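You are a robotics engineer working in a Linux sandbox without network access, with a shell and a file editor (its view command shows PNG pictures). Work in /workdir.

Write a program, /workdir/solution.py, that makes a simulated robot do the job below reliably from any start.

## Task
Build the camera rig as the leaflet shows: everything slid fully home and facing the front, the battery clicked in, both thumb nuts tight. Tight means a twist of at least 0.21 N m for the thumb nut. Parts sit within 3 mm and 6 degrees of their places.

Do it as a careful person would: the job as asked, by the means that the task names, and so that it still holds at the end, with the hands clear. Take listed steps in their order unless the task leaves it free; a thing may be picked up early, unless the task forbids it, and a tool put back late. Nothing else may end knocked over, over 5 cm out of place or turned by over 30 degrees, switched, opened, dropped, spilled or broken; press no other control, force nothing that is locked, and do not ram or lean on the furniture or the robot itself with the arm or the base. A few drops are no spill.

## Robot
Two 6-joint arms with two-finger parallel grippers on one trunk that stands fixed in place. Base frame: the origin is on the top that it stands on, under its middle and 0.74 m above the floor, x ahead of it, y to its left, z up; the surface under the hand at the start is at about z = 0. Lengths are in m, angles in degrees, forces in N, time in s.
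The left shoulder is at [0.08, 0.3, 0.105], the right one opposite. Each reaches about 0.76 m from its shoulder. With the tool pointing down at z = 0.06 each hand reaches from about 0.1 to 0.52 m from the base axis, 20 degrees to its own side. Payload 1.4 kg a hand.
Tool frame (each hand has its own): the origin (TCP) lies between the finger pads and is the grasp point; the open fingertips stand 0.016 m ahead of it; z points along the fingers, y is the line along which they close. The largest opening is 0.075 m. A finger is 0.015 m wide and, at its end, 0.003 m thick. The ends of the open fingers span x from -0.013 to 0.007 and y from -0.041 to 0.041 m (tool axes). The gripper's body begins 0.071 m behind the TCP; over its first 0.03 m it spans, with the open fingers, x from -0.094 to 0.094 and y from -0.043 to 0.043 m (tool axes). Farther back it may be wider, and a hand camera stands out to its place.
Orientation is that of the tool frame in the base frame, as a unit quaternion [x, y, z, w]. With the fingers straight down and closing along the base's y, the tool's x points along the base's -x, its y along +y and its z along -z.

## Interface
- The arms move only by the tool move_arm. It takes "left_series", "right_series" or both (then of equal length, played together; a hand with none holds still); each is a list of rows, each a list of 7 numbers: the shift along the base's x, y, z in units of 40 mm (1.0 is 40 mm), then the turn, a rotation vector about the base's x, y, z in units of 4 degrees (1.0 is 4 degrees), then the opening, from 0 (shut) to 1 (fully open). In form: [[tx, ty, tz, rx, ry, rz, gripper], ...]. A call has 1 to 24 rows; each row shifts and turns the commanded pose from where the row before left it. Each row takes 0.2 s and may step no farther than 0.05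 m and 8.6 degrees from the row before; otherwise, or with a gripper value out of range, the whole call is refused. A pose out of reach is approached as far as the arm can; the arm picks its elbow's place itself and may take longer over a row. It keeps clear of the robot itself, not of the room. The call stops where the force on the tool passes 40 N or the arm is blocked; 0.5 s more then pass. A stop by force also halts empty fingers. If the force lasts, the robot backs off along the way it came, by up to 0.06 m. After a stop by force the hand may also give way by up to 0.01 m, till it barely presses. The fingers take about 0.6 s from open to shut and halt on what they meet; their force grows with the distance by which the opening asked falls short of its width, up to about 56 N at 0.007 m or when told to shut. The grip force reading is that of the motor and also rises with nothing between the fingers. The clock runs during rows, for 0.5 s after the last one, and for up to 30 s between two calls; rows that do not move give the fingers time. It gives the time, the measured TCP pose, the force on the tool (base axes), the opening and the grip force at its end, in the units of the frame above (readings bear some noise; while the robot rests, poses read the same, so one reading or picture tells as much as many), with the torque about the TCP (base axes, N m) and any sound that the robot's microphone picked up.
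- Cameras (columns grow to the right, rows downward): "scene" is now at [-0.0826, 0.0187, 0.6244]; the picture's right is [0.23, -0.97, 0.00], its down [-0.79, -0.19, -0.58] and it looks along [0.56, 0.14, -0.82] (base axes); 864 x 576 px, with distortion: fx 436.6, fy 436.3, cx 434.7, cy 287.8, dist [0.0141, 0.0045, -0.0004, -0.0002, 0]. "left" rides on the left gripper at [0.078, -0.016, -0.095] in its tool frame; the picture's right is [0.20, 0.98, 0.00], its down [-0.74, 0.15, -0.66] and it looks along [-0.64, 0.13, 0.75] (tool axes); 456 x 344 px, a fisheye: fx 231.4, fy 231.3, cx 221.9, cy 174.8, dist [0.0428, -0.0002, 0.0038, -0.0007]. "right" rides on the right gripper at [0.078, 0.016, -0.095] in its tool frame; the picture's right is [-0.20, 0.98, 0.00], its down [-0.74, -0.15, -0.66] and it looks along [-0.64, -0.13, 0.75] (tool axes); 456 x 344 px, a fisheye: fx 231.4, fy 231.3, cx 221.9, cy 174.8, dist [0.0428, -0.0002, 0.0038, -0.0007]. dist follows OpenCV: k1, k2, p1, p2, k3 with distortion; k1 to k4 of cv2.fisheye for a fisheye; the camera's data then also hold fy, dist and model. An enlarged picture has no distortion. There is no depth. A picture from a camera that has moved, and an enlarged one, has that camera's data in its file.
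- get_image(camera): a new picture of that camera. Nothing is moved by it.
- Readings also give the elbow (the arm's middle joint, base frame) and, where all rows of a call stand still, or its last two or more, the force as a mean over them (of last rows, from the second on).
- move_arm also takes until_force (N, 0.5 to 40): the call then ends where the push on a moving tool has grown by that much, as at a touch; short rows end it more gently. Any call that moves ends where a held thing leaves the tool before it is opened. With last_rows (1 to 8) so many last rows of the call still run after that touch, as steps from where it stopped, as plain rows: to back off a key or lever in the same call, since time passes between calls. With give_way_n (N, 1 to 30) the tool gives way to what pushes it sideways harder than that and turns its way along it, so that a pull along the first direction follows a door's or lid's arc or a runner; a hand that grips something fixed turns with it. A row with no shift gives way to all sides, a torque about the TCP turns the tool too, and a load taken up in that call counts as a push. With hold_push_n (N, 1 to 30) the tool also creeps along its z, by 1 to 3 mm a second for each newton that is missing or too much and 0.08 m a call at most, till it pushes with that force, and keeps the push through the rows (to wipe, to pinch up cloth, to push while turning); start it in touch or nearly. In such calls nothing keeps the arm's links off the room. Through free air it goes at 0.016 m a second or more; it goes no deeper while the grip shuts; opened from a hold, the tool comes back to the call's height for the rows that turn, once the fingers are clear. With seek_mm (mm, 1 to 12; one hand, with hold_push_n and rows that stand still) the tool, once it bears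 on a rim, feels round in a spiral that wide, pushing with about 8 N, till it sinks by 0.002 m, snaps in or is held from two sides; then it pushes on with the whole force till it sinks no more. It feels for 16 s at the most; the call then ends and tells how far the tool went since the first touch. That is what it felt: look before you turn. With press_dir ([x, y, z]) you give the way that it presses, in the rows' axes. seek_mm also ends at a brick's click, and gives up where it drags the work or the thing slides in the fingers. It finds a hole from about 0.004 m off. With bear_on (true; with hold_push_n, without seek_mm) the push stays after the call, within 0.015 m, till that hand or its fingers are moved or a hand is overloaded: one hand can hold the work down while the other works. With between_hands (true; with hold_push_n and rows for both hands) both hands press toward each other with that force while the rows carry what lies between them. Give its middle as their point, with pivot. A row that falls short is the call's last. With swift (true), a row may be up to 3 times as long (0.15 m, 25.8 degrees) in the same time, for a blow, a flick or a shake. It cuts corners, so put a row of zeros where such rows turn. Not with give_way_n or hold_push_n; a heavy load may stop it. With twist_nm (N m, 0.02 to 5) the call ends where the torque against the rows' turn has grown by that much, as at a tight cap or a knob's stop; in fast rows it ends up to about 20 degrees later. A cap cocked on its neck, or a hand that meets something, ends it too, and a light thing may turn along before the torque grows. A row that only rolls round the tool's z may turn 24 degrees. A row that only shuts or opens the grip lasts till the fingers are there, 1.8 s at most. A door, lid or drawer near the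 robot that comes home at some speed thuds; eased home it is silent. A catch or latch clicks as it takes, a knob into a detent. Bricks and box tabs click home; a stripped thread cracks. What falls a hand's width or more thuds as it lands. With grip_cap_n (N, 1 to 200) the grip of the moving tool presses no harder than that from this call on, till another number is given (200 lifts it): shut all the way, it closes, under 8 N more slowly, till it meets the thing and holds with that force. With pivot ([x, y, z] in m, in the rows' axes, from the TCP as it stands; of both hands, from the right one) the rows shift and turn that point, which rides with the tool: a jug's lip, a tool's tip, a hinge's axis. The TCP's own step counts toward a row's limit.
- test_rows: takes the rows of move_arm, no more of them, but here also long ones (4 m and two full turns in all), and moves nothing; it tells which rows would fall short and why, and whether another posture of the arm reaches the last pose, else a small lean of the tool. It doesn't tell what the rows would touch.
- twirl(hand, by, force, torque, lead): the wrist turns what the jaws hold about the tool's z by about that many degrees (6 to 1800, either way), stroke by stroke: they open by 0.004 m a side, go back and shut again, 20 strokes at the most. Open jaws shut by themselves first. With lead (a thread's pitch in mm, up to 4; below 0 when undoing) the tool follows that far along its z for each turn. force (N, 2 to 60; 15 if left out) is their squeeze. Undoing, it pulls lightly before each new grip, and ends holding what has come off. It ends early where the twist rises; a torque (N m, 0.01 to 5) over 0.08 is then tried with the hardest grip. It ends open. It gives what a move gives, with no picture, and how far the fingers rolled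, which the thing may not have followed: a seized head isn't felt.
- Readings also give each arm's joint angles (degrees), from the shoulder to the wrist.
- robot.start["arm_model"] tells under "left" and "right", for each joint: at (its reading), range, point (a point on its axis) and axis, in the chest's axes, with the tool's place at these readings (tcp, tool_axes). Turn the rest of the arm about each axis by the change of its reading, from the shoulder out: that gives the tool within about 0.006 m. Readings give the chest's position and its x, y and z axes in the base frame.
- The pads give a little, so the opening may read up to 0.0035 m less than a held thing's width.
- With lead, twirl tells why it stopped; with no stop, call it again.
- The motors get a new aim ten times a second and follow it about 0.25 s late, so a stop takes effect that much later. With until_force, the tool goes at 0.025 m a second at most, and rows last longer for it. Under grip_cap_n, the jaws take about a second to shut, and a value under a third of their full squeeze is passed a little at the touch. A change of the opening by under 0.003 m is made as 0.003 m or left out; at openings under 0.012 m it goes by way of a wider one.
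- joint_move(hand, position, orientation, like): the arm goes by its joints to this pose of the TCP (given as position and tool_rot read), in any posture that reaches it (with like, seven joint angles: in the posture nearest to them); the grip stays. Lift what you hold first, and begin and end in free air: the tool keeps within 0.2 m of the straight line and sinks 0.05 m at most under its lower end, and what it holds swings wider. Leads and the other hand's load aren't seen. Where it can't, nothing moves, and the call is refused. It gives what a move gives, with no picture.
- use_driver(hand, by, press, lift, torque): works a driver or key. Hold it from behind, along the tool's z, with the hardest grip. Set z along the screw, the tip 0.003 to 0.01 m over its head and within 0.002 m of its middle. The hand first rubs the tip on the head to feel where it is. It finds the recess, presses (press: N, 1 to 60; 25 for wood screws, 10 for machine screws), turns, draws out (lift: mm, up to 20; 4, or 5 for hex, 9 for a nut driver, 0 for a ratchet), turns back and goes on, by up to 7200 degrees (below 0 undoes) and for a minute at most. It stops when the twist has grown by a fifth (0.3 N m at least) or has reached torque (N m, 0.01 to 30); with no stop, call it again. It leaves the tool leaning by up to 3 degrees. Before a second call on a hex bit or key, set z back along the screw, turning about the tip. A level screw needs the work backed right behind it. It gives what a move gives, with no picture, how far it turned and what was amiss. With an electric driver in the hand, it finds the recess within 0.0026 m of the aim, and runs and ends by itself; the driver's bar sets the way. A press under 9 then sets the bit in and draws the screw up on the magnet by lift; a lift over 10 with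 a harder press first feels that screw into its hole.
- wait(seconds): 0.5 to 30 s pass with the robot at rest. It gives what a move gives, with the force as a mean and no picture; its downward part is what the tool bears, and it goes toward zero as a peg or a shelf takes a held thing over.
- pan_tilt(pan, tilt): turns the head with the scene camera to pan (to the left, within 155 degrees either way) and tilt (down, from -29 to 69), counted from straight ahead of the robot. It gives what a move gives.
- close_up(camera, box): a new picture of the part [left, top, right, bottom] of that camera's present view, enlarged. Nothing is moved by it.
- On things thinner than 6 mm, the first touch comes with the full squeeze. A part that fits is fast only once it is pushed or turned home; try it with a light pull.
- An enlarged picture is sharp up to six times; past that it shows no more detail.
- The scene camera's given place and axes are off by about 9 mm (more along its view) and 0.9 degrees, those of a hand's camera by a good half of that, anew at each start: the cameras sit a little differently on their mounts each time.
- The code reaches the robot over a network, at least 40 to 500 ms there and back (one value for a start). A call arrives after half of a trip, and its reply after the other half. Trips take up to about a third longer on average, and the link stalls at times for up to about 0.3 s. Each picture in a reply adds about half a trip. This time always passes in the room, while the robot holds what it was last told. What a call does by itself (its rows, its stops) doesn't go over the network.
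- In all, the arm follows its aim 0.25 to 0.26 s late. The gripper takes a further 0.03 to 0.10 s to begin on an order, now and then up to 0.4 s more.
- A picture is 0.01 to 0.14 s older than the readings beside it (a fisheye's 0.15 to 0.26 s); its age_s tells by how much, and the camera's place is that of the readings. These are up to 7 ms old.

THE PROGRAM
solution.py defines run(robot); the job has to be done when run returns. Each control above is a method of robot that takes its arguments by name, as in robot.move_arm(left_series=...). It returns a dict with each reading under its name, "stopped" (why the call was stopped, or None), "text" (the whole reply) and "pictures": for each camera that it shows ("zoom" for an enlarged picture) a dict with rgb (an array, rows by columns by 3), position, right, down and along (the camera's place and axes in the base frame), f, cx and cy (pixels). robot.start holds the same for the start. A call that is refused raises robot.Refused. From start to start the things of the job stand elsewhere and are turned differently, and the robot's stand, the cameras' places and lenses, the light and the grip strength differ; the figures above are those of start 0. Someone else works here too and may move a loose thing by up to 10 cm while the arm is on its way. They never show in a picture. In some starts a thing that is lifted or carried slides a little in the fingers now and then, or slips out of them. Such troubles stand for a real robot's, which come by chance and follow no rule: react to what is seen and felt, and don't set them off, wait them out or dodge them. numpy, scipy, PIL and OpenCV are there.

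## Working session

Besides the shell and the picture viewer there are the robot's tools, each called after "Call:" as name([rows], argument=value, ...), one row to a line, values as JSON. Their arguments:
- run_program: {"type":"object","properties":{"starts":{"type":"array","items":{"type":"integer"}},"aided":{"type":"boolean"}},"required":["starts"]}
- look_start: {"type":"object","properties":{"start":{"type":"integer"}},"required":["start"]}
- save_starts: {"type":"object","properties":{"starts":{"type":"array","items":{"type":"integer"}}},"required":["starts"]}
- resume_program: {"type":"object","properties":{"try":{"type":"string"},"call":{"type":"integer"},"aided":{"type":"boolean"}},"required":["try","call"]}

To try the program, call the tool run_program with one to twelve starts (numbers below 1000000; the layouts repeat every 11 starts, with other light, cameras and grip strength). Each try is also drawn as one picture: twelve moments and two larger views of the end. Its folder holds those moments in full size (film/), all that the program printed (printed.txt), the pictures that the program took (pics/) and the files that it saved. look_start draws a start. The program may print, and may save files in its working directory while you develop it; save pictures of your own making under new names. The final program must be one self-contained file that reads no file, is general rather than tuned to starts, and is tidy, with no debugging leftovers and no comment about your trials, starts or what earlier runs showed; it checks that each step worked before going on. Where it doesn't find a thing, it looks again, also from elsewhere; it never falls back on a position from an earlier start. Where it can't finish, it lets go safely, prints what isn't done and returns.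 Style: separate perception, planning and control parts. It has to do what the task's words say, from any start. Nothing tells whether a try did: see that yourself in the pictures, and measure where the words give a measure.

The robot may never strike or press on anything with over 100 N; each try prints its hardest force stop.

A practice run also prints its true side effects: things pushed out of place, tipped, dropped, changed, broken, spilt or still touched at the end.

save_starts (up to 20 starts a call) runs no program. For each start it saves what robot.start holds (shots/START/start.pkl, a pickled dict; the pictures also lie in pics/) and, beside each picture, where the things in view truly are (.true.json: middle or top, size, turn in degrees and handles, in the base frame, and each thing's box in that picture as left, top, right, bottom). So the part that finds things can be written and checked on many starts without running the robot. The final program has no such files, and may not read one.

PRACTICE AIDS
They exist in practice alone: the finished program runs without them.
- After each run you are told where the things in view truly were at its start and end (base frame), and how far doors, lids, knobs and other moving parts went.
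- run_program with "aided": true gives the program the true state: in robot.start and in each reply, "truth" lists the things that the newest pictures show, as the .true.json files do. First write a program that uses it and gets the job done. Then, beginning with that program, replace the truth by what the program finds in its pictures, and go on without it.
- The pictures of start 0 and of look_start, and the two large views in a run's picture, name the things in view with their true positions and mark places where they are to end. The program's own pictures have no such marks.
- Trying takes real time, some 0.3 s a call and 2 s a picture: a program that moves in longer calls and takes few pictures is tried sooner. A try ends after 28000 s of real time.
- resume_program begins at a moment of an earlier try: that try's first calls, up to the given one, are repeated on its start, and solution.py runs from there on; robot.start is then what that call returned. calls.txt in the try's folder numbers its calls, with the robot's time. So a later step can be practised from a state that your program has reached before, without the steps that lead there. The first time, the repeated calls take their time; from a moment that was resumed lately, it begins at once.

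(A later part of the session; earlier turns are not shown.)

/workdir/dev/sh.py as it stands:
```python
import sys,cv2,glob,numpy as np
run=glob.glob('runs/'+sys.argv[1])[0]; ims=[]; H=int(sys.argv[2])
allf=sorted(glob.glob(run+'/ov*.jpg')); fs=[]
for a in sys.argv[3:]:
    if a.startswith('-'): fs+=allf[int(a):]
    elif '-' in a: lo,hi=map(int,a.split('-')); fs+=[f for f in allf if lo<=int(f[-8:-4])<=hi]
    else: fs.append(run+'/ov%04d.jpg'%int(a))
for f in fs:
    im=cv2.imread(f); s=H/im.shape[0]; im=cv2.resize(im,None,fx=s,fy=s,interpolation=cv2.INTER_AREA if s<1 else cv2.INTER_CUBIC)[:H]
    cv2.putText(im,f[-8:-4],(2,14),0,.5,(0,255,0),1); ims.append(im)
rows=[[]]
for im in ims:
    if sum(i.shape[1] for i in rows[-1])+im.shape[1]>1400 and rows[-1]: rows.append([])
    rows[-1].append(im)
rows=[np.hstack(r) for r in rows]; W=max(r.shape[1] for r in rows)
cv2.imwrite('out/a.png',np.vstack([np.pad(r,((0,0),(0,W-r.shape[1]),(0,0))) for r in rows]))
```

```bash
cd /workdir && for s in 147 153; do echo "#### $s"; awk '/===== filter/{f=1} /===== windshield/{f=0} f' runs/084_start$s/log.txt | grep -vE "SAVED|slide_to" | grep -vE "see . (stand|bar|light|holder|micro|wind)" | sed -E 's/ +/ /g' | cut -c1-130 | head -90; done
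```

```text
#### 147
1019 ===== filter cpu 117 18:21:26
1019 plan_leg filter l(0, 0, 54)50deg cost 1.4 seat
1021 see l filter 0.78 178mm [0.1 0.8 -0.3 0.2 -0.1 -0.1] 
1021 overlook True
1023 see l filter 1.10 191mm [0.7 0.8 -0.2 0.0 -0.1 0.4] 
1025 see l filter 1.09 193mm [0.1 -0.1 -0.1 0.1 -0.1 0.1] 
1026 reach [0.9 0.6 0.9 0.1 0.2 -0.2]
1027 seize 25.3/26 26.5
1029 see l filter 1.23 215mm [-0.1 -0.1 -0.1 0.4 0.3 0.4] 
1029 check_load [0.8 -0.0 0.9 0.1 -0.2 0.3]
1032 see l filter 1.22 220mm [-0.1 0.5 -0.0 0.7 0.2 -0.2] 
1032 check_load [0.7 -0.0 1.0 0.0 0.3 0.2]
1033 see l filter 1.07 229mm [0.2 0.2 -0.6 -0.2 0.2 -0.3] 
1034 see l filter 1.21 218mm [-0.2 0.2 0.1 0.3 0.1 -0.1] 
1035 see s filter 1.23 197mm [-0.2 -0.6 0.2 -0.1 -0.2 -0.4] 
1037 see l filter 1.19 158mm [-0.1 -0.3 0.0 -0.1 0.1 0.1] 
1038 see s filter 1.11 195mm [-0.7 -0.4 0.5 0.3 0.2 0.1] 
1038 approach [[1.3, -0.4, 44.1], [1.3, -0.3, 44.2]] doubt [0.4 0.4 0.3 0.4 0.3 0.4]
1041 home_in 0.36
1042 goes_in 0 True [[-0.1, 0.2, 34.3], [-0.1, 0.1, 34.2]] [-3. 1. 3.] w 25.3
1046 advance short -1.3 beside 1.7 turn 0.5
1047 see l filter 1.32 63mm [0.0 -0.8 -0.4 -2.2 -0.1 0.0] WIDE
1050 see l filter 0.76 182mm [0.2 -14.1 1.4 -15.8 -0.1 -0.4] 
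1051 see s filter 0.60 273mm [0.2 -1.5 0.0 -2.3 -0.4 -0.0] 
1051 sight filter True short -0.8 beside 4.7 turn 19.7
1052 go_to_lookout 34 left [0.46 0.3 0.26]
1053 see l filter 0.59 302mm [-0.7 0.2 0.5 0.7 0.5 0.1] 
1054 see s filter 0.63 167mm [0.4 -0.6 -0.4 -1.0 -0.5 0.3] 
1054 sight filter True short -0.6 beside 4.7 turn 19.5
1054 TROUBLE the filter does not sit as it should
1054 ===== filter cpu 122 18:22:20
1054 plan_leg filter l(0, 0, 54)50deg cost 2.9 seat
1056 overlook True
1058 see l filter 0.73 195mm [0.1 -0.1 -0.8 -0.0 -0.1 -0.0] 
1060 see l filter 0.70 202mm [0.5 -0.5 -0.2 0.1 0.0 -0.2] 
1061 reach [0.7 0.1 -0.7 -0.0 0.2 0.0]
1064 see l filter 0.75 189mm [-0.3 4.9 0.3 4.4 0.2 -0.3] 
1066 see l filter 1.13 195mm [-0.3 -19.3 4.8 -19.5 0.3 0.2] 
1066 see s filter 1.25 141mm [-1.0 -0.6 0.7 1.3 0.3 0.5] 
1066 check_load [0.6 -0.1 4.6 0.7 21.6 -0.1]
1068 see l filter 1.20 252mm [-0.0 0.1 0.1 0.1 0.1 -0.1] 
1068 check_load [0.6 -0.0 4.5 0.7 21.7 -0.2]
1069 see l filter 0.91 235mm [0.4 0.0 -0.3 -0.1 -0.3 -0.1] 
1070 see l filter 1.14 233mm [-0.0 -0.1 0.2 -0.1 0.1 -0.1] 
1071 see s filter 1.17 200mm [-0.2 -0.6 0.3 -0.2 -0.3 -0.1] 
1073 see l filter 1.20 164mm [0.0 -0.3 0.1 -0.1 -0.1 0.1] 
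1074 see s filter 1.12 199mm [-0.7 -0.4 0.6 0.2 0.2 0.2] 
1074 approach [[1.0, -0.3, 44.3], [1.0, -0.3, 44.5]] doubt [0.3 0.3 0.3 0.3 0.3 0.3]
1075 home_in 0.29
1076 goes_in 0 True [[-0.2, 0.1, 33.3], [-0.2, 0.1, 33.2]] [-3. 3. 3.] w 25.0
1080 advance short -1.3 beside 1.5 turn 0.5
1081 see l filter 1.24 107mm [0.1 -7.2 0.1 -9.3 -0.1 0.0] WIDE
1084 see l filter 0.73 189mm [0.3 -6.3 0.1 -6.9 -0.4 -0.6] 
1085 see s filter 0.64 253mm [0.2 -2.8 0.0 -3.9 -0.4 0.6] 
1085 sight filter True short -0.8 beside 4.6 turn 19.4
1086 go_to_lookout 29 left [0.42 0.3 0.33]
1087 see l filter 0.56 264mm [-0.3 -0.5 2.2 -1.3 0.2 -0.8] 
1088 see s filter 0.59 299mm [0.6 -1.0 -1.2 0.9 -0.5 0.1] 
1088 sight filter True short 0.9 beside 5.1 turn 19.8
1088 TROUBLE the filter does not sit as it should
1088 ===== filter cpu 127 18:23:12
1088 plan_leg filter l(0, 0, 54)50deg cost 2.7 seat
1090 overlook True
1092 see l filter 0.67 199mm [-0.2 1.0 -1.8 0.1 0.2 0.1] 
1094 see l filter 0.71 205mm [0.7 0.0 -0.9 0.1 0.1 -0.0] 
1095 reach [0.5 -0.3 -0.2 -0.1 0.2 0.1]
1096 has_lost_load ALARM False w 25.0
1098 see l filter 1.20 189mm [-0.8 -15.1 2.5 -18.2 1.1 0.3] WIDE
1098 check_load [0.6 0.0 3.3 -0.1 18.0 0.9]
1100 see l filter 1.24 230mm [-0.0 0.8 0.2 1.8 -0.1 -0.0] 
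1100 check_load [0.6 -0.0 4.1 -0.1 19.5 0.9]
1101 see l filter 1.11 241mm [0.2 -0.1 -0.5 -0.5 0.0 -0.4] 
1102 see l filter 1.21 226mm [-0.1 0.4 0.1 0.4 -0.1 0.0] 
1103 see s filter 1.24 199mm [-0.3 -0.6 0.4 0.5 -0.3 0.1] 
1105 see l filter 1.22 158mm [-0.1 -0.1 0.1 0.0 0.0 0.2] 
1106 see s filter 1.10 199mm [-0.6 -0.1 0.5 0.6 0.1 0.5] 
1106 approach [[-1.3, -0.5, 44.0], [-1.3, -0.2, 44.1]] doubt [0.3 0.3 0.3 0.3 0.3 0.3]
1111 home_in 0.56
1112 goes_in 0 True [[-0.3, -0.2, 32.5], [-0.3, -0.3, 32.4]] [-2. 2. 2.] w 25.0
1116 advance short -1.2 beside 0.9 turn 0.6
1117 see l filter 1.29 66mm [-0.1 -0.0 -0.4 -1.6 0.0 0.0] WIDE
1120 see l filter 0.76 182mm [0.1 -14.8 1.5 -16.8 -0.5 -0.4] 
1121 see s filter 0.61 260mm [0.3 -1.1 -0.0 -1.8 -0.5 0.5] 
1121 sight filter True short -0.8 beside 4.8 turn 19.6
1122 go_to_lookout 29 left [0.43 0.24 0.3 ]
1123 see l filter 0.53 265mm [-0.4 0.9 0.7 1.7 0.4 0.2] 
1124 see s filter 0.59 171mm [0.2 -1.2 -0.4 -1.6 -0.4 -0.2] 
1124 sight filter True short -0.3 beside 4.8 turn 19.1
1124 TROUBLE the filter does not sit as it should
1124 ===== filter cpu 131 18:24:05
#### 153
913 ===== filter cpu 133 18:17:13
913 plan_leg filter l(0, 0, 54)48deg cost 1.4 seat
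915 see l filter 0.48 185mm [2.0 -0.6 0.9 0.0 -0.3 -0.1] BAD
916 see l filter 0.52 191mm [-2.3 0.5 0.5 0.0 0.1 -0.2] 
916 overlook True
918 see l filter 0.62 190mm [-0.8 0.4 1.2 -0.1 -0.0 0.1] 
920 see l filter 0.74 193mm [-0.3 1.2 -0.1 0.1 -0.3 0.1] 
921 reach [0.8 -0.0 0.1 0.1 0.1 0.3]
922 seize 24.9/26 26.5
924 see l filter 0.83 218mm [0.1 -2.4 0.5 -1.8 -0.2 0.1] 
926 see l filter 0.73 217mm [0.2 -1.7 0.5 -1.0 -0.4 0.1] 
926 see s filter 0.89 41mm [-1.3 -0.5 0.0 -0.1 0.3 0.2] 
926 check_load [-0.7 0.1 0.1 0.3 0.8 0.0]
929 see l filter 1.14 243mm [-0.2 2.0 -0.7 1.0 0.2 0.2] 
929 check_load [-0.5 0.0 -0.9 0.6 1.4 0.0]
930 see l filter 1.16 246mm [0.1 2.9 -1.2 1.1 -0.2 0.2] WIDE
931 see l filter 1.18 237mm [-0.1 -0.9 0.5 -0.4 0.0 0.3] 
932 see s filter 1.16 212mm [-0.6 -0.3 0.4 0.8 0.2 -0.7] 
934 see l filter 1.11 163mm [0.1 -0.7 0.2 -0.2 -0.4 0.2] 
935 see s filter 1.05 215mm [-0.1 -0.3 -0.1 -0.1 0.1 0.3] 
935 approach [[-0.7, -0.6, 42.4], [-0.7, -0.4, 42.4]] doubt [0.3 0.4 0.3 0.4 0.3 0.4]
937 home_in 0.28
938 goes_in 0 True [[0.3, 0.2, 31.8], [0.3, 0.3, 31.9]] [-2. 4. 3.] w 24.9
942 advance short -1.3 beside 1.4 turn 0.4
943 see l filter 1.33 101mm [0.0 -7.6 0.3 -10.2 -0.1 0.0] WIDE
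946 see l filter 0.72 189mm [-0.0 -4.5 -0.5 -5.0 -0.1 0.0] 
947 see s filter 0.51 228mm [-0.0 -0.2 0.1 -0.4 -0.0 -1.5] 
947 sight filter True short -1.4 beside 3.7 turn 15.2
948 go_to_lookout 38 left [0.42 0.13 0.28]
949 see l filter 0.85 219mm [1.0 4.3 2.8 6.9 -0.9 -2.1] WIDE
950 see s filter 0.57 34mm [-0.1 -0.7 0.3 0.6 -0.2 -0.3] 
950 sight filter True short 1.3 beside 3.0 turn 8.6
950 TROUBLE the filter does not sit as it should
950 ===== filter cpu 139 18:18:23
952 see l filter 0.89 226mm [-0.6 3.8 -2.1 2.5 1.0 0.4] 
954 see l filter 0.89 212mm [0.3 1.6 -0.3 0.3 0.4 0.5] 
955 reach [0.4 -0.1 0.0 0.1 0.3 -0.2]
956 regrasp short 1.0 beside 2.5 turn 7.1 w 24.9
959 advance short 0.3 beside 1.7 turn 0.4
960 see l filter 1.28 90mm [0.1 -2.6 -0.4 -2.5 -0.2 0.1] 
963 see l filter 1.16 164mm [1.3 -0.7 0.5 -3.1 -0.1 0.0] 
964 see s filter 0.90 139mm [0.0 0.4 0.2 -0.1 -0.2 0.6] 
964 sight filter True short -0.2 beside 1.5 turn 5.0
```

```bash
cd /workdir && python3 dev/sh.py '084_start147' 400 1047 1050 1051 1053 1054 1081
```

```text
(no output)
```

View /workdir/out/a.png

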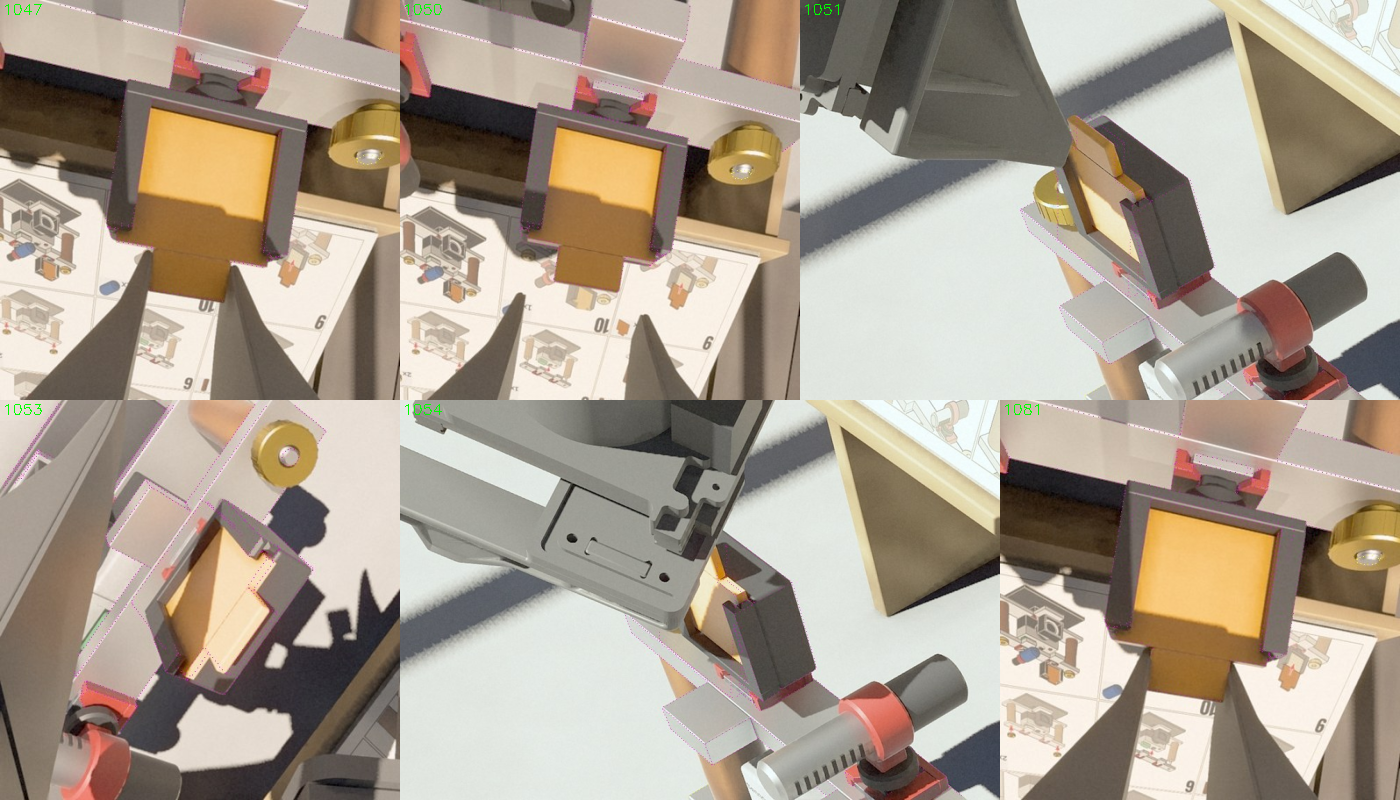

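```bash
cd /workdir && sed -n '/^class Frame/,$p' src/e_belief.py | sed -n '1,75p;/^class Body/,$p' | head -170; sed -n 300,318p src/j_skills.py
```

```text
class Frame:
    """A pose that is fixed to a parent (None: the table) and is known up to a small twist."""

    def __init__(self, belief, parent, local, deviations):
        self.belief, self.parent, self.local = belief, parent, local
        self.slots = belief.add(self, deviations)

    def pose(self):
        return self.local if self.parent is None else self.parent.pose() @ self.local

    def pose_in(self, origin):
        return self.pose() if origin is None else inv(origin.pose()) @ self.pose()

    def twists(self):
        """How the frame moves, in base axes, with each unknown of the belief."""
        twists = np.zeros((6, len(self.belief.covariance))) if self.parent is None else self.parent.twists()
        twists[:, self.slots] += adjoint(self.pose())
        return twists

    def slopes(self, origin):
        """How the frame moves against an origin, in its own axes, with each unknown."""
        return adjoint(inv(self.pose())) @ (self.twists() - (0 if origin is None else origin.twists()))

    def doubt(self, origin):
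        slopes = self.slopes(origin)
        return slopes @ self.belief.covariance @ slopes.T

    def nudge(self, step):
        self.local = self.local @ twist_pose(step)

    def attach(self, parent):
        """Lets the frame move with another parent from now on."""
        self.belief.transform(self.slots, self.slopes(parent))
        self.parent, self.local = parent, self.pose_in(parent)

    def place(self, parent, local, deviations):
        """Forgets where the frame was."""
        self.parent, self.local = parent, local
        self.belief.scale(self.slots, 0.0)
        self.loosen(deviations)

    def relabel(self, symmetry):
        """Describes the same thing by axes that are turned by one of its symmetries."""
        rows = np.zeros((6, len(self.belief.covariance)))
        rows[:, self.slots] = adjoint(inv(symmetry))
        self.belief.transform(self.slots, rows)
        self.local = self.local @ symmetry

    def loosen(self, deviations, axes=np.eye(4)):
        """Allows for an unseen motion, given about some axes within the frame."""
        self.belief.covariance[self.slots, self.slots] += scatter(deviations, axes)

    def expect(self, origin, local, deviations, axes=np.eye(4)):
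        """Takes in that the frame has about this pose against an origin."""
        root = adjoint(inv(axes)) / deviations[:, None]
        self.belief.update(self, origin, local, root.T @ root, np.zeros(6))


class Links:
    """The chain of an arm. Unknown are its footing, each joint's zero, and how each bends under its load."""

    MASSES = np.array([1.47, 0.98, 0.47, 0.4, 0.7])
    BACKLASH = 0.12 * DEG

    def __init__(self, belief, kinematics, q):
        self.kinematics, self.q, self.play = kinematics, q, 0.0
        self.base = Frame(belief, None, pose(kinematics.base, rot(-0.8 * DEG * Y)),
                          spread_of([30, 15, 15], [0.35, 0.4, 0.15]))
        self.errors = DEG * np.array([0, 0.25, 0.35, 0, 0, 0, 0, 0.045, 0.02, 0.47, 1.2, 0])
        self.slots = belief.add(self, DEG * np.array([0.4, 0.4, 0.7, 2.5, 1.4, 2.5, 0, 0.02, 0.03, 0.2, 0.3, 0.4]))

    def read(self, q):
        self.play = np.clip(self.play + q[0] - self.q[0], -self.BACKLASH, self.BACKLASH)
        self.q = q

class Body(Frame):
    """One of the things. `grasp` tells how it is held and `joint` where it has been fitted.

    A thing is `astray` till it is found, and `tumbled` if it may lie in any way.
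    Its `certainty` is the evidence against its facing another way.
    `found_from` is the eye that found it, till a look from another side has borne that out.
    """

    def __init__(self, belief, kind, local, deviations):
        super().__init__(belief, None, local, deviations)
        self.kind, self.model = kind, MODELS[kind]
        self.grasp, self.pressed_to, self.joint, self.setbacks = None, 0.0, None, 0
        self.astray, self.tumbled, self.certainty, self.found_from = True, False, 0.0, None

    def relabel(self, symmetry):
        super().relabel(symmetry)
        if self.grasp is not None:
            self.grasp = self.grasp._replace(tool=inv(symmetry) @ self.grasp.tool)

    def centre(self):
        return apply(self.pose(), self.model.centre)

    def pieces(self):
        """The thing's shape; foam is as flat as the fingers press it."""
        if self.grasp is None or not self.grasp.pinch.soft:
            return [(self.model, np.eye(4))]
        axes, share = pose(self.model.centre, self.grasp.tool[:3, :3]), (self.pressed_to + 0.6 * MM) / self.grasp.width()
        return [(self.model, axes @ np.diag([1, np.clip(share, 0.4, 1), 1, 1]) @ inv(axes))]

    def level_axes(self):
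        """Axes at the thing's middle that lie like those of the base."""
        return pose(self.model.centre, self.pose()[:3, :3].T)

    def was_seen(self):
        return self.centre()[2] > -0.5

    def play(self):
        """How the thing may have moved unseen: in the fingers, on its host or on the table."""
        if self.grasp is not None:
            return scatter(spread_of([4, 0.1, 4], [0.2, 7, 0.2]), self.grasp.pads())
        if self.parent is not None:
            way = 0.0 if self.joint is None else np.abs(self.joint.way)
            return scatter(spread_of(1 + 3 * way, 1.5), pose(self.model.centre))
        return scatter(spread_of([4, 4, 0.05], [0.05, 0.05, 4]), self.level_axes())
        self.driver.glide(self.aim(self.joint.entry(self.HOVER + 3.5 * MM)), 5 * MM)
        self.study(0.04)

    def push(self, postures, force, down=1.0):
        """Moves on while pushing along the way; a foot is held down in its shoe, and a host is held home in its own."""
        effort = force * self.joint.way - self.joint.shoe * down * Z
        if self.joint.way[2] and self.host.joint is not None and self.host.joint.shoe:
            effort = effort + (0.4 + 0.2 * force) * Y
        self.driver.press(postures, self.host.pose()[:3, :3] @ effort, apply(self.body.local, self.tips.mean(0)))

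    def slide_to(self, short, down=1.0):
        self.push(self.driver.line(self.aim(self.joint.at(short)), 3.5 * MM), self.DRAG + 0.4 * down * self.joint.shoe, down)

    def wiggle(self, force, down=1.0):
        middle = pose(apply(self.body.local, self.tips.mean(0)))
        angle = min(2 * DEG, 1.5 * MM / (np.ptp(self.tips[:, 0]) / 2 + MM))
        tools = [self.arm.tool.pose() @ middle @ turn(axis, side * angle) @ inv(middle)
                 for axis in self.body.local[:3, :3].T for side in (1, 1, -1, -1, 0)]
        self.push(self.driver.postures_near(tools), force, down)
```

```bash
cd /workdir && show() { echo "#### $1"; grep -vE "SAVED" runs/084_start$1/log.txt | grep -B$2 -A$3 "TROUBLE" | sed -E 's/ +/ /g' | cut -c1-150; }; show 144 6 12;  show 149 8 14; show 150 5 5
```

```text
#### 144
179 seize 33.0/34 34.6
181 see l battery 1.25 199mm [0.2 -0.9 -0.7 -1.6 0.2 0.5] 
181 check_load [0.2 -0.1 -0.0 0.3 1.6 0.3]
184 see l battery 0.99 201mm [0.2 -0.2 -0.1 0.1 -0.4 0.3] 
186 see l battery 1.25 196mm [0.1 -6.5 -3.9 -6.5 -0.1 0.3] 
186 check_load [-4.4 -0.2 -0.7 -0.1 95.1 0.7]
186 TROUBLE the battery has moved too far in the fingers
186 ===== battery cpu 67 17:40:11
188 see l battery 1.02 79mm [-0.1 -0.1 -3.7 0.1 -0.1 -0.0] 
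189 see l battery 1.13 69mm [-0.0 0.0 -0.6 -0.1 0.0 0.0] 
192 see l battery 1.34 69mm [-0.0 0.0 0.3 -0.1 -0.0 -0.0] 
192 check_load [-7.9 -0.3 -2.4 -0.1 95.2 0.6]
193 see s battery 0.30 324mm [3.3 1.8 1.4 -1.8 -0.5 -0.3] BAD
200 see l battery 0.55 280mm [0.3 -3.8 0.2 0.4 0.2 0.1] 
200 plan_leg battery l(0, 0, 37.5)50deg cost 1.2 seat
203 see l battery 0.36 360mm [-2.5 -0.3 1.4 0.4 -0.1 0.0] BAD
204 see l battery 0.41 367mm [-0.8 -2.7 -0.2 -0.5 -0.0 0.0] BAD
204 lose battery
205 recall battery False
--
284 sight battery True short 10.7 beside 0.9 turn 2.3
287 see l stand 1.30 371mm [-1.4 -0.3 -0.9 -0.2 0.3 -0.1] 
287 see l camera 1.18 485mm [-0.1 -0.6 0.2 0.2 0.1 0.2] 
287 see l battery 1.03 267mm [0.3 -0.6 -0.2 -1.6 -1.3 -0.5] 
291 bear_down left [ 2.24 -0.01 -32. ] [-31.0, 36.0, 51.0, 80.0, -1.0, 13.0] 
294 text: heard: snap
294 TROUBLE the left arm was stopped: stopped in row 7 (left hand): the force on the tool passed its limit at 40 N (the readings are from after the st
294 SEND from [-31.0, 36.0, 51.0, 79.0, -0.0, 12.0] to [-31.0, 36.0, 50.0, 80.0, -1.0, 13.0] 11 at [-31.0, 38.0, 50.0, 80.0, -1.0, 13.0] [-0.2 -0.3 2.
295 bear_down left [ 2.66 -0.02 -38.01] [-31.0, 38.0, 50.0, 80.0, -1.0, 13.0] heard: snap
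298 see l stand 1.24 378mm [-0.6 -0.0 -0.7 -0.0 0.2 0.1] 
298 see l camera 1.23 619mm [-0.5 -0.3 0.1 0.0 0.0 0.1] 
298 see l battery 1.15 240mm [-0.0 0.2 -5.6 1.5 0.6 -0.8] 
299 see s stand 1.36 932mm [-0.1 -0.1 -0.0 -0.1 -0.0 0.0] 
299 see s camera 1.13 1273mm [0.1 -0.4 0.1 -0.4 -0.1 0.0] 
299 see s battery 1.04 222mm [-0.2 0.7 -0.1 1.0 1.1 0.3] 
299 sight battery True short -0.4 beside 0.2 turn 1.9
300 see s stand 1.25 2034mm [-0.1 -0.1 0.0 0.0 -0.0 0.1] 
300 see s camera 1.13 1259mm [0.2 -0.9 0.4 -0.5 -0.1 0.0] 
300 sight camera True short 4.4 beside 0.5 turn 1.4
#### 149
127 overlook True
129 see l battery 0.95 285mm [0.1 -1.1 0.6 -1.9 0.3 0.4] 
131 see l battery 0.95 342mm [0.1 -0.9 0.4 -1.9 0.1 0.4] 
132 reach [-0.4 0.8 0.6 -0.1 -0.0 -0.1]
133 seize 32.9/34 40.3
135 see l battery 1.07 320mm [-0.0 2.6 -0.5 3.7 0.1 0.2] 
135 check_load [-0.8 0.0 0.9 0.2 -3.4 0.0]
136 has_lost_load ALARM True w 0.0
136 TROUBLE the battery has slipped
136 ===== battery cpu 54 17:39:00
139 go_to_lookout 40 left [0.43 0.37 0.19]
140 see l nut 0.79 159mm [1.6 -0.5 -0.9 0.2 -0.4 0.5] 
140 see l stand 0.90 1180mm [0.1 0.6 -0.3 0.1 0.2 -0.1] 
140 see l grip 0.81 342mm [0.2 0.5 0.1 0.0 0.1 0.0] 
140 see l nut 0.54 177mm [-0.2 0.2 0.3 0.2 -0.0 -0.1] 
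141 recall battery False
142 trials l battery [F79/56 g0.75 f0.98 e18] [F78/107 g0.51 f0.53 e-7] [F79/124 g0.75 f0.60 e-3]
142 accept battery F83/62 cert 16 [0.5 0.4 0.01]
142 search left missing [] cpu 58
144 go_to_lookout 37 left [0.46 0.28 0.19]
146 see l battery 1.02 313mm [1.4 0.1 -0.2 -1.0 -2.2 1.8] 
146 bear_out battery ok
146 see l hood 0.82 802mm [-0.1 -0.5 -0.9 -0.1 0.2 0.0] 
#### 150
76 see l grip 0.85 355mm [0.4 0.6 -0.2 0.0 -0.1 -0.8] 
76 see l hood 1.11 232mm [0.1 -0.7 -0.8 -0.2 0.2 0.1] 
76 overlook True
78 see l camera 1.13 852mm [-0.7 1.7 2.3 0.1 0.3 0.1] 
80 see l camera 1.15 748mm [-1.2 1.7 0.5 -0.1 0.1 0.1] 
83 TROUBLE the fingers do not get to the camera
83 ===== camera cpu 44 17:37:59
84 plan_leg camera l(-38, 16, 60)50deg cost 7.7 put [0.1 0.12]
86 see l camera 1.11 705mm [4.8 -1.2 0.7 0.3 -0.1 5.4] WIDE
86 see l battery 1.08 284mm [-0.7 0.0 -0.1 -0.4 0.7 -0.1] 
86 see l grip 0.89 352mm [0.6 0.5 -0.3 -0.1 -0.0 -0.3] 
86 see l hood 1.07 236mm [-0.2 -0.9 -0.9 -0.1 0.3 -0.2] 
86 overlook True
86 TROUBLE a pose is out of the left arm's reach
86 ===== camera cpu 44 17:38:05
86 plan_leg camera l(0, -15, 39.5)50deg cost 1.4 seat
88 see l grip 1.09 282mm [1.0 -1.0 -0.2 -0.0 -0.1 0.4] 
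88 see l camera 1.07 1143mm [0.7 -1.3 0.2 -0.2 0.1 -0.3] 
88 see l hood 1.11 144mm [0.0 0.9 -0.4 -0.1 0.0 0.0] 
```

```bash
cd /workdir && show() { echo "#### $1"; grep -vE "SAVED|slide_to" runs/084_start$1/log.txt | grep -vE "see . (stand)" | grep -B$2 -A$3 -E "TROUBLE (the [a-z]+ arm has|the [^l]|the left g)" | sed -E 's/ +/ /g' | cut -c1-150; }; show 151 7 8;  show 152 7 4; show 154 9 8
```

```text
#### 151
168 see s camera 1.10 962mm [0.3 -2.9 -0.7 -0.3 0.1 -0.5] WIDE
168 see s battery 1.03 267mm [-0.0 0.4 -0.0 0.5 -1.0 1.2] 
168 sight battery True short 9.1 beside 0.4 turn 2.3
171 see r camera 1.12 464mm [-1.0 -0.6 0.1 0.3 0.1 0.3] 
171 see r battery 1.10 267mm [-0.8 -0.5 0.7 0.1 -0.7 -0.6] 
175 bear_down right [ 1.46 1.7 -32. ] [13.0, 32.0, 56.0, 79.0, 5.0, -14.0] 
178 text: heard: snap
178 TROUBLE the right arm was stopped: stopped in row 8 (right hand): the force on the tool passed its limit at 40 N (the readings are from after the 
178 SEND from [14.0, 33.0, 57.0, 78.0, 5.0, -14.0] to [14.0, 33.0, 56.0, 79.0, 5.0, -14.0] 11 at [13.0, 33.0, 57.0, 77.0, 4.0, -14.0] [-1.3 0.5 3. ]
179 bear_down right [ 1.74 2.02 -38. ] [13.0, 33.0, 57.0, 78.0, 5.0, -14.0] heard: snap
182 see r camera 1.06 620mm [-0.5 -0.3 0.1 -0.1 0.1 0.1] 
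182 see r battery 1.05 235mm [-0.5 0.1 -4.9 0.9 0.5 -1.2] 
183 see s camera 1.10 1165mm [0.3 0.2 0.1 -0.0 -0.1 -0.2] 
183 see s battery 1.05 238mm [-0.3 0.1 0.6 0.5 0.8 1.2] 
183 sight battery True short 0.3 beside 0.3 turn 1.8
184 see s camera 1.11 1326mm [0.1 -0.0 0.2 -0.1 -0.1 -0.2] 
--
204 plan_leg hood l(0, 0, 25)0deg cost 3.0 put [0.12 0.13]
209 see l hood 0.99 814mm [1.1 0.3 0.0 0.0 -0.2 0.1] 
210 trials l hood [T4/4 g0.74 f1.06 e56] [R4/176 g0.70 f0.99 e39] [R15/90 g0.51 f0.57 e-10]
210 accept hood T1/1 cert 16 [0.13 0.07 0.03]
210 overlook True
212 see l hood 0.20 744mm [2.5 1.7 -0.7 0.0 -0.1 -0.7] BAD
212 lose hood
212 TROUBLE the hood is not where it was
212 ===== hood cpu 63 17:40:59
218 go_to_lookout 40 right [ 0.15 -0.08 0.19]
219 see r grip 0.98 347mm [-0.6 0.2 -1.3 0.1 0.1 -0.0] 
220 recall hood False
221 trials r hood [F94/2 g0.83 f1.05 e39] [F94/178 g0.83 f0.87 e29]
221 accept hood F96/0 cert 10 [0.04 0.12 0.02]
221 search right missing [] cpu 65
223 go_to_lookout 21 right [0.18 0. 0.19]
#### 152
431 goes_in 13 False [[2.4, -0.4, 125.7]] [ 0. 1. 11.] w 28.4
433 see r grip 0.92 255mm [-1.4 0.5 -1.4 0.6 0.9 -0.1] 
435 see r grip 0.95 240mm [-1.5 0.5 -1.4 0.7 0.7 -0.2] 
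435 see s grip 0.83 133mm [-0.3 0.4 1.0 0.1 0.0 -0.0] 
435 check_load [1.2 -0.2 0.9 -0.4 -7.7 0.2]
436 see r grip 1.15 129mm [2.6 -0.0 2.0 0.0 -1.8 0.0] WIDE
437 see s grip 0.84 135mm [-2.3 -0.6 -1.0 -0.2 1.7 -0.0] 
437 TROUBLE the right grip does not go in
437 ===== right grip cpu 84 17:51:11
440 see r grip 0.87 273mm [-1.2 0.4 -1.1 0.1 0.6 0.0] 
442 see r grip 0.90 252mm [-1.2 0.4 -1.1 0.1 0.6 0.0] 
442 see s grip 0.83 137mm [0.3 -0.2 0.2 0.0 -0.1 -0.0] 
--
1021 text: left hand out of reach, approached as far as the arm can: row 1 (row 1: the arm would meet the robot's body; short by 0.005 m and 0.0 degre
1022 text: left hand out of reach, approached as far as the arm can: row 1 (row 1: the arm would meet the robot's body; short by 0.006 m and 0.0 degre
1023 text: left hand out of reach, approached as far as the arm can: row 1 (row 1: the arm would meet the robot's body; short by 0.01 m and 0.0 degree
1024 text: left hand out of reach, approached as far as the arm can: row 1 (row 1: the arm would meet the robot's body; short by 0.019 m and 0.0 degre
1025 text: left hand out of reach, approached as far as the arm can: row 1 (row 1: the arm would meet the robot's body; short by 0.024 m and 0.0 degre
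1026 text: left hand out of reach, approached as far as the arm can: row 1 (row 1: the arm would meet the robot's body; short by 0.03 m and 1.0 degree
1026 home_in 11.64
1026 TROUBLE the fingers do not get to the microphone
1026 ===== microphone cpu 126 18:20:34
1027 text: left hand out of reach, approached as far as the arm can: row 1 (row 1: the arm would meet the robot's body; short by 0.014 m and 1.0 degre
1027 plan_leg microphone l(0, -31, 34)60deg cost 4.4 seat
1028 text: left hand out of reach, approached as far as the arm can: row 1 (row 1: the arm would meet the robot's body; short by 0.005 m and 1.0 degre
1030 TROUBLE the left arm has met something
1030 ===== microphone cpu 126 18:20:36
1031 plan_leg microphone l(0, -31, 34)60deg cost 4.3 seat
1033 see l microphone 1.01 389mm [-0.4 0.4 -0.9 -0.3 0.2 -0.1] 
1033 overlook True
1035 see l microphone 1.15 226mm [0.2 -1.3 0.0 -0.1 0.2 0.1] 
1037 see l microphone 1.23 218mm [-0.1 0.0 -0.3 0.1 0.0 0.1] 
1038 text: left hand out of reach, approached as far as the arm can: row 3 (row 3: the arm would meet the robot's body; short by 0.005 m and 0.0 degre
1039 text: left hand out of reach, approached as far as the arm can: row 1 (row 1: the arm would meet the robot's body; short by 0.005 m and 0.0 degre
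1040 text: left hand out of reach, approached as far as the arm can: row 1 (row 1: the arm would meet the robot's body; short by 0.006 m and 0.0 degre
1040 TROUBLE the fingers do not get to the microphone
1040 ===== microphone cpu 127 18:20:44
1041 plan_leg microphone l(0, -31, 34)60deg cost 5.4 seat
1043 see l microphone 1.04 363mm [-0.5 0.7 -0.7 -0.3 0.2 -0.1] 
1043 overlook True
#### 154
307 advance short 0.9 beside 4.8 turn 1.1
308 see l grip 0.92 268mm [-1.7 -0.8 0.4 0.2 1.0 -0.0] 
311 see l grip 0.97 321mm [0.1 0.6 -0.4 0.8 -1.0 -0.0] 
312 see s grip 0.82 186mm [-1.2 -2.6 0.3 -1.1 0.6 0.1] 
312 sight left grip True short 0.8 beside 4.6 turn 1.4
313 go_to_lookout 39 left [0.48 0.16 0.23]
314 see l grip 0.92 310mm [4.2 -0.1 0.2 0.7 -1.5 0.0] 
315 see s grip 0.92 321mm [-0.3 -3.1 -1.0 -1.6 0.4 -0.1] 
315 sight left grip True short 0.2 beside 1.6 turn 0.6
315 TROUBLE the left grip does not sit as it should
315 ===== left grip cpu 68 17:43:31
315 ===== right grip cpu 68 17:43:31
315 plan_leg grip r(0, 0, 48)40deg cost 0.8 seat
321 see r grip 0.83 312mm [3.5 0.4 1.5 0.1 -0.5 1.2] 
321 see r light 0.99 270mm [-0.7 0.8 0.4 0.6 -0.1 -0.5] 
321 see r nut 0.99 176mm [-2.2 3.5 0.5 0.0 -0.1 -0.2] 
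321 see r microphone 0.54 385mm [-0.4 0.0 -0.2 -0.2 -0.1 -0.1] 
321 overlook True
--
404 plan_leg bar l(0, 11, 7.5)0deg cost 4.5 put [0.22 0.23]
410 see l bar 1.07 991mm [1.1 0.5 -0.8 0.1 0.0 -0.8] 
410 see l nut 0.81 177mm [-0.1 1.0 -1.0 0.3 0.3 0.3] 
410 see l filter 1.30 25mm [-0.0 -0.0 -0.0 -0.0 0.0 0.0] few
410 see l holder 0.76 293mm [-0.1 -0.1 -0.2 0.0 0.2 0.5] 
410 see l windshield 0.92 216mm [1.0 -0.1 -0.6 -0.2 -0.0 -0.2] 
410 overlook True
412 see l bar 0.06 1022mm [-0.6 0.7 -0.3 0.0 0.1 0.2] BAD
412 lose bar
412 TROUBLE the bar is not where it was
412 ===== top bar cpu 79 17:48:24
418 go_to_lookout 40 right [0.26 0.02 0.21]
419 see r filter 1.05 222mm [-1.7 1.7 -0.2 0.2 0.2 1.0] 
419 see r holder 0.85 544mm [-0.0 0.8 -0.0 0.3 -0.0 0.1] 
419 see r nut 1.15 161mm [-0.3 0.1 -0.3 -0.2 0.2 0.3] 
420 recall bar False
420 search right missing ['bar'] cpu 83
427 recall bar False
--
1062 close_to 28.8 -> 28.8
1062 seize 28.8/31 1.7
1064 see r windshield 0.57 301mm [-0.0 3.1 -0.3 -1.1 0.0 0.5] 
1065 see r windshield 0.65 298mm [1.2 0.3 0.3 -0.2 -0.0 -0.8] 
1067 see r windshield 0.56 299mm [0.2 0.3 -0.1 -0.1 0.0 0.2] 
1067 see s windshield 0.98 292mm [1.6 5.3 1.0 1.3 -0.0 -0.7] WIDE
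1067 check_load [-7.3 -0.1 -0.5 -0.1 -0.1 0.3]
1070 see r windshield 0.21 252mm [0.3 1.0 0.8 -0.3 0.0 0.1] BAD
1072 look_at_load NOT SEEN
1072 TROUBLE the windshield is not to be seen in the fingers
1072 ===== windshield cpu 139 18:18:04
1073 TROUBLE the windshield has slipped
1079 go_to_lookout 40 left [0.32 0.16 0.18]
1080 see l holder 0.94 641mm [-0.0 -0.4 -0.3 -0.2 -0.2 -0.4] 
1081 recall windshield False
1082 trials l windshield [T8/2 g0.74 f1.08 e15] [R8/172 g0.57 f0.75 e6]
1082 accept windshield T5/1 cert 9 [0.11 0.04 0.02]
1082 search left missing [] cpu 142
1087 go_to_lookout 31 right [ 0.23 -0.04 0.19]
1089 see r windshield 1.21 205mm [1.4 0.4 -0.9 0.1 0.1 -1.3] 
```

```bash
cd /workdir && awk '/===== microphone/{f=1} /===== filter/{f=0} f' runs/084_start152/log.txt | grep -vE "SAVED|slide_to|see . (stand|bar)" | sed -E 's/ +/ /g; s/left hand out of reach, approached as far as the arm can//' | cut -c1-150 | head -70; awk '/===== right grip/{f=1} /===== top bar/{f=0} f' runs/084_start152/log.txt | grep -vE "SAVED|slide_to|home_in" | sed -E 's/ +/ /g' | cut -c1-110 | head -90
```

```text
1012 ===== microphone cpu 125 18:20:21
1012 plan_leg microphone l(0, -31, 34)60deg cost 3.6 seat
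1015 see l microphone 1.01 375mm [0.2 -0.0 -1.8 -0.4 0.1 -0.0] 
1015 overlook True
1017 see l microphone 1.14 227mm [-0.2 -1.4 -0.4 -0.2 0.2 0.3] 
1019 see l microphone 1.21 221mm [-0.5 -0.2 -0.3 0.1 0.1 0.2] 
1020 text: : row 3 (row 3: the arm would meet the robot's body; short by 0.005 m and 0.0 degrees)
1021 text: : row 1 (row 1: the arm would meet the robot's body; short by 0.005 m and 0.0 degrees)
1022 text: : row 1 (row 1: the arm would meet the robot's body; short by 0.006 m and 0.0 degrees)
1023 text: : row 1 (row 1: the arm would meet the robot's body; short by 0.01 m and 0.0 degrees)
1024 text: : row 1 (row 1: the arm would meet the robot's body; short by 0.019 m and 0.0 degrees)
1025 text: : row 1 (row 1: the arm would meet the robot's body; short by 0.024 m and 0.0 degrees)
1026 text: : row 1 (row 1: the arm would meet the robot's body; short by 0.03 m and 1.0 degrees)
1026 home_in 11.64
1026 TROUBLE the fingers do not get to the microphone
1026 ===== microphone cpu 126 18:20:34
1027 text: : row 1 (row 1: the arm would meet the robot's body; short by 0.014 m and 1.0 degrees)
1027 plan_leg microphone l(0, -31, 34)60deg cost 4.4 seat
1028 text: : row 1 (row 1: the arm would meet the robot's body; short by 0.005 m and 1.0 degrees)
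1030 TROUBLE the left arm has met something
1030 ===== microphone cpu 126 18:20:36
1031 plan_leg microphone l(0, -31, 34)60deg cost 4.3 seat
1033 see l microphone 1.01 389mm [-0.4 0.4 -0.9 -0.3 0.2 -0.1] 
1033 overlook True
1035 see l microphone 1.15 226mm [0.2 -1.3 0.0 -0.1 0.2 0.1] 
1037 see l microphone 1.23 218mm [-0.1 0.0 -0.3 0.1 0.0 0.1] 
1038 text: : row 3 (row 3: the arm would meet the robot's body; short by 0.005 m and 0.0 degrees)
1039 text: : row 1 (row 1: the arm would meet the robot's body; short by 0.005 m and 0.0 degrees)
1040 text: : row 1 (row 1: the arm would meet the robot's body; short by 0.006 m and 0.0 degrees)
1040 TROUBLE the fingers do not get to the microphone
1040 ===== microphone cpu 127 18:20:44
1041 plan_leg microphone l(0, -31, 34)60deg cost 5.4 seat
1043 see l microphone 1.04 363mm [-0.5 0.7 -0.7 -0.3 0.2 -0.1] 
1043 overlook True
1045 see l microphone 1.16 226mm [-0.0 -1.9 -0.9 -0.2 0.1 0.0] 
1047 see l microphone 1.21 226mm [-0.1 0.5 0.7 0.3 0.2 0.1] 
1048 text: : row 3 (row 3: the arm would meet the robot's body; short by 0.004 m and 0.0 degrees)
1049 text: : row 1 (row 1: the arm would meet the robot's body; short by 0.005 m and 0.0 degrees)
1050 text: : row 1 (row 1: the arm would meet the robot's body; short by 0.006 m and 0.0 degrees)
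1052 text: : row 1 (row 1: the arm would meet the robot's body; short by 0.006 m and 1.0 degrees)
1053 text: : row 1 (row 1: the arm would meet the robot's body; short by 0.01 m and 2.0 degrees)
1054 text: : row 1 (row 1: the arm would meet the robot's body; short by 0.011 m and 2.0 degrees)
1054 home_in 3.14
1054 reach [2.4 0.4 -1.9 -0.0 0.2 -0.4]
1055 seize 16.7/18.2 53.4
1057 see l microphone 1.17 194mm [0.4 0.9 -0.2 0.5 0.2 -0.2] 
1057 check_load [2.6 0.1 -2.6 -0.2 0.7 -0.3]
1060 see l microphone 1.04 212mm [-0.4 0.3 -0.0 0.1 0.3 0.3] 
1060 check_load [2.7 0.1 -2.9 0.1 0.7 -0.4]
1061 see l microphone 0.84 189mm [-0.0 0.3 -0.2 0.3 -0.1 0.2] 
1062 see l microphone 0.96 209mm [-0.1 0.1 0.0 -0.0 0.1 0.1] 
1063 see s microphone 0.95 365mm [0.1 -1.2 -0.1 -0.1 -0.2 -0.1] 
1065 see l microphone 0.90 183mm [-0.0 -0.1 0.1 -0.1 0.0 0.1] 
1066 see s microphone 1.02 363mm [-0.0 -0.7 -0.0 -0.2 -0.1 -0.1] 
1066 approach [[1.4, -26.7, 4.4]] doubt [0.3 0.4 0.3 0.2 0.3 0.2]
1068 home_in 1.07
1070 goes_in 0 True [[-0.9, -12.5, -0.5]] [ 1. -3. -1.] w 16.7
1074 advance short 1.0 beside 0.5 turn 0.4
1075 see l microphone 0.98 157mm [-0.0 0.6 0.0 0.0 0.0 0.1] 
1078 see l microphone 1.13 161mm [-0.4 0.5 -0.2 -0.3 -0.1 0.5] 
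1079 see s microphone 0.98 416mm [-0.1 -1.4 -0.1 -0.5 -0.5 0.4] 
1079 sight microphone True short 0.4 beside 0.9 turn 1.0
269 ===== right grip cpu 67 17:42:56
269 plan_leg grip r(0, 0, 65)30deg cost 0.8 seat
274 see r grip 1.00 345mm [0.8 1.7 -0.5 0.1 0.2 0.6] 
274 overlook True
276 see r grip 1.11 349mm [-2.0 0.4 1.3 0.1 0.3 0.0] 
278 see r grip 1.05 348mm [-0.7 -0.1 0.6 0.0 0.2 -0.0] 
279 reach [0.6 -1.2 -0.1 0.2 0.2 -0.0]
280 seize 28.6/29 52.6
282 see r grip 0.98 339mm [0.2 0.7 0.2 0.4 -0.2 -0.0] 
284 see r grip 1.04 333mm [0.2 0.5 0.1 0.3 -0.2 -0.0] 
284 see s grip 1.11 70mm [0.0 -0.4 0.1 -0.1 -0.1 0.0] 
284 check_load [0.9 -0.0 0.6 0.2 0.0 -0.1]
287 see r grip 0.98 326mm [0.5 -0.4 0.1 -0.2 -0.2 -0.0] 
289 see r grip 1.02 324mm [0.4 -0.4 -0.1 -0.2 -0.3 -0.0] 
289 see s grip 1.04 156mm [0.5 -0.0 0.0 0.1 -0.3 -0.0] 
289 check_load [0.8 -0.1 0.6 0.2 -0.3 -0.1]
290 see r stand 1.07 686mm [1.0 0.2 -1.2 0.0 -0.2 -0.0] 
290 see r grip 1.03 334mm [-0.5 0.1 -1.2 0.1 -2.0 -0.0] WIDE
291 see r stand 1.21 665mm [-2.1 -1.3 -0.7 -0.1 0.3 0.4] 
291 see r grip 1.13 149mm [3.5 -0.2 3.2 -0.0 -1.9 0.0] WIDE
292 see s stand 1.27 580mm [-0.0 -0.0 -0.0 -0.1 -0.0 0.0] 
292 see s grip 1.01 157mm [-2.7 -0.5 -1.7 -0.2 3.2 0.0] 
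294 see r stand 1.25 458mm [-1.7 0.5 0.1 0.1 0.1 0.0] 
294 see r grip 0.97 135mm [0.4 -0.0 0.5 -0.2 -0.3 0.0] 
295 see s stand 1.29 823mm [-0.0 0.0 -0.0 -0.1 -0.0 0.0] 
295 see s grip 0.85 152mm [-1.1 -0.9 -0.4 -0.1 0.1 -0.0] 
295 approach [[0.3, -0.4, 128.2]] doubt [0.5 0.4 0.6 0.3 0.5 1.1]
300 see r stand 1.28 414mm [0.7 -1.0 -1.0 0.0 -0.2 0.2] 
300 see r grip 1.00 135mm [0.3 0.1 0.3 -0.1 -0.2 0.0] 
301 see s stand 1.27 864mm [0.0 0.0 -0.0 -0.1 -0.0 0.0] 
301 see s grip 0.88 146mm [-0.7 -0.3 0.0 -0.1 0.2 -0.0] 
301 goes_in 0 False [[-0.8, 0.2, 126.9]] [-2. 1. 5.] w 28.6
308 goes_in 1 False [[0.3, 0.1, 126.2]] [-1. 1. 5.] w 28.6
310 see r grip 0.98 335mm [-0.7 0.4 -0.6 0.2 0.7 -0.0] 
312 see r grip 0.98 332mm [-0.7 0.4 -0.6 0.2 0.6 -0.0] 
312 see s grip 0.82 149mm [-0.0 -0.5 0.4 0.1 -0.1 0.0] 
312 check_load [1.3 -0.1 0.4 0.3 -1.1 -0.2]
313 see r stand 1.24 455mm [-0.3 -0.3 -0.3 0.1 -0.0 0.1] 
313 see r grip 1.11 132mm [3.6 0.0 2.7 -0.1 -4.3 -0.0] WIDE
314 see s stand 1.28 802mm [0.0 -0.0 -0.1 -0.1 -0.0 0.0] 
314 see s grip 0.84 147mm [-3.0 -0.7 -1.3 -0.2 3.6 -0.0] 
316 goes_in 2 False [[0.6, -0.5, 127.2]] [-1. 1. 7.] w 28.6
323 see r stand 1.27 411mm [0.1 -0.5 -0.6 -0.0 -0.1 0.1] 
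323 see r grip 1.03 135mm [0.7 0.2 0.3 0.2 -0.3 -0.0] 
324 see s stand 1.30 803mm [0.1 -0.0 -0.1 -0.1 -0.0 0.0] 
324 see s grip 0.83 147mm [-0.7 -0.6 -0.2 -0.1 0.2 -0.0] 
324 goes_in 3 False [[-1.0, -0.2, 127.1]] [-1. 1. 6.] w 28.6
331 goes_in 4 False [[0.2, 0.6, 126.5]] [ 0. -0. 8.] w 28.6
333 see r grip 0.95 340mm [-1.0 0.5 -1.3 0.4 0.9 -0.0] 
335 see r grip 0.92 347mm [-1.0 0.5 -1.3 0.3 0.9 -0.0] 
335 see s grip 0.80 147mm [0.2 -0.0 0.7 0.0 -0.0 -0.0] 
335 check_load [1.2 -0.1 0.9 0.2 -1.3 -0.1]
336 see r stand 1.24 442mm [-0.1 -0.8 -0.3 0.0 -0.0 0.1] 
336 see r grip 1.10 132mm [3.7 0.1 2.5 0.1 -4.3 -0.0] WIDE
337 see s stand 1.27 788mm [0.0 -0.0 -0.1 -0.1 -0.1 -0.0] 
337 see s grip 0.83 147mm [-2.9 -0.7 -1.2 -0.2 3.3 -0.0] 
343 goes_in 5 False [[1.6, -0.7, 126.7]] [-1. 1. 8.] w 28.6
348 see r stand 1.26 410mm [0.4 -0.6 -0.5 -0.0 -0.1 0.2] 
348 see r grip 1.09 135mm [0.5 0.2 0.3 0.1 -0.3 0.0] 
349 see s stand 1.29 803mm [0.1 -0.0 -0.1 -0.1 -0.0 0.0] 
349 see s grip 0.84 145mm [-1.0 -0.6 -0.3 -0.1 0.4 -0.0] 
349 goes_in 6 False [[-1.7, 0.3, 127.0]] [-1. -1. 7.] w 28.6
357 goes_in 7 False [[1.4, 1.3, 126.4]] [0. 0. 8.] w 28.6
359 see r grip 0.95 342mm [-1.3 0.4 -1.3 0.3 1.2 -0.0] 
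361 see r grip 0.99 347mm [-1.2 0.6 -1.4 0.3 1.0 -0.0] 
361 see s grip 0.82 145mm [-0.2 -0.5 0.4 -0.0 -0.0 0.0] 
361 check_load [1.2 -0.1 0.8 0.0 -1.8 -0.0]
362 see r stand 1.24 439mm [-0.1 -0.1 -0.5 0.1 -0.1 0.0] 
362 see r grip 1.17 132mm [3.7 0.0 2.7 0.1 -3.9 0.0] WIDE
363 see s stand 1.27 822mm [0.0 0.0 0.0 -0.1 -0.0 0.0] 
363 see s grip 0.87 148mm [-3.1 -0.7 -1.3 -0.2 3.4 -0.0] 
372 goes_in 8 False [[-1.2, -0.8, 126.4]] [ 1. 1. 10.] w 28.6
383 see r stand 1.26 395mm [1.5 -1.4 -1.3 -0.2 -0.2 0.1] 
383 see r grip 1.05 135mm [0.5 0.2 0.1 0.0 -0.3 0.0] 
384 see s stand 1.28 829mm [0.0 0.0 0.0 -0.1 -0.0 0.0] 
384 see s grip 0.88 146mm [-0.9 -0.5 -0.2 -0.1 0.2 -0.0] 
384 goes_in 9 False [[-2.8, 0.9, 126.9]] [-1. -1. 10.] w 28.6
394 goes_in 10 False [[3.2, -0.2, 126.0]] [-1. 1. 11.] w 28.6
396 see r grip 0.91 339mm [-1.2 0.2 -1.4 0.1 1.0 -0.0] 
398 see r grip 0.96 346mm [-1.2 0.4 -1.4 0.2 0.9 -0.0] 
398 see s grip 0.84 148mm [-0.1 0.8 1.3 0.1 0.1 -0.0] 
398 check_load [1.1 -0.1 1.0 -0.1 -1.9 0.1]
399 see r stand 1.24 461mm [0.0 -1.6 -0.2 -0.1 -0.1 0.1] 
399 see r grip 1.10 132mm [3.7 -0.0 2.6 0.0 -4.0 0.0] WIDE
400 see s stand 1.30 789mm [0.2 -0.1 -0.2 -0.1 -0.1 -0.0] 
400 see s grip 0.87 147mm [-3.0 -0.7 -1.3 -0.2 3.2 -0.0] 
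409 goes_in 11 False [[-5.3, -1.5, 125.6]] [ 3. 1. 13.] w 28.4
420 see r stand 1.24 378mm [2.3 -2.0 -1.7 -0.3 -0.4 0.0] 
420 see r grip 1.12 134mm [7.5 0.4 1.3 0.3 -7.3 0.0] WIDE
421 see s stand 1.27 811mm [0.0 0.0 -0.0 -0.1 -0.0 0.0] 
```

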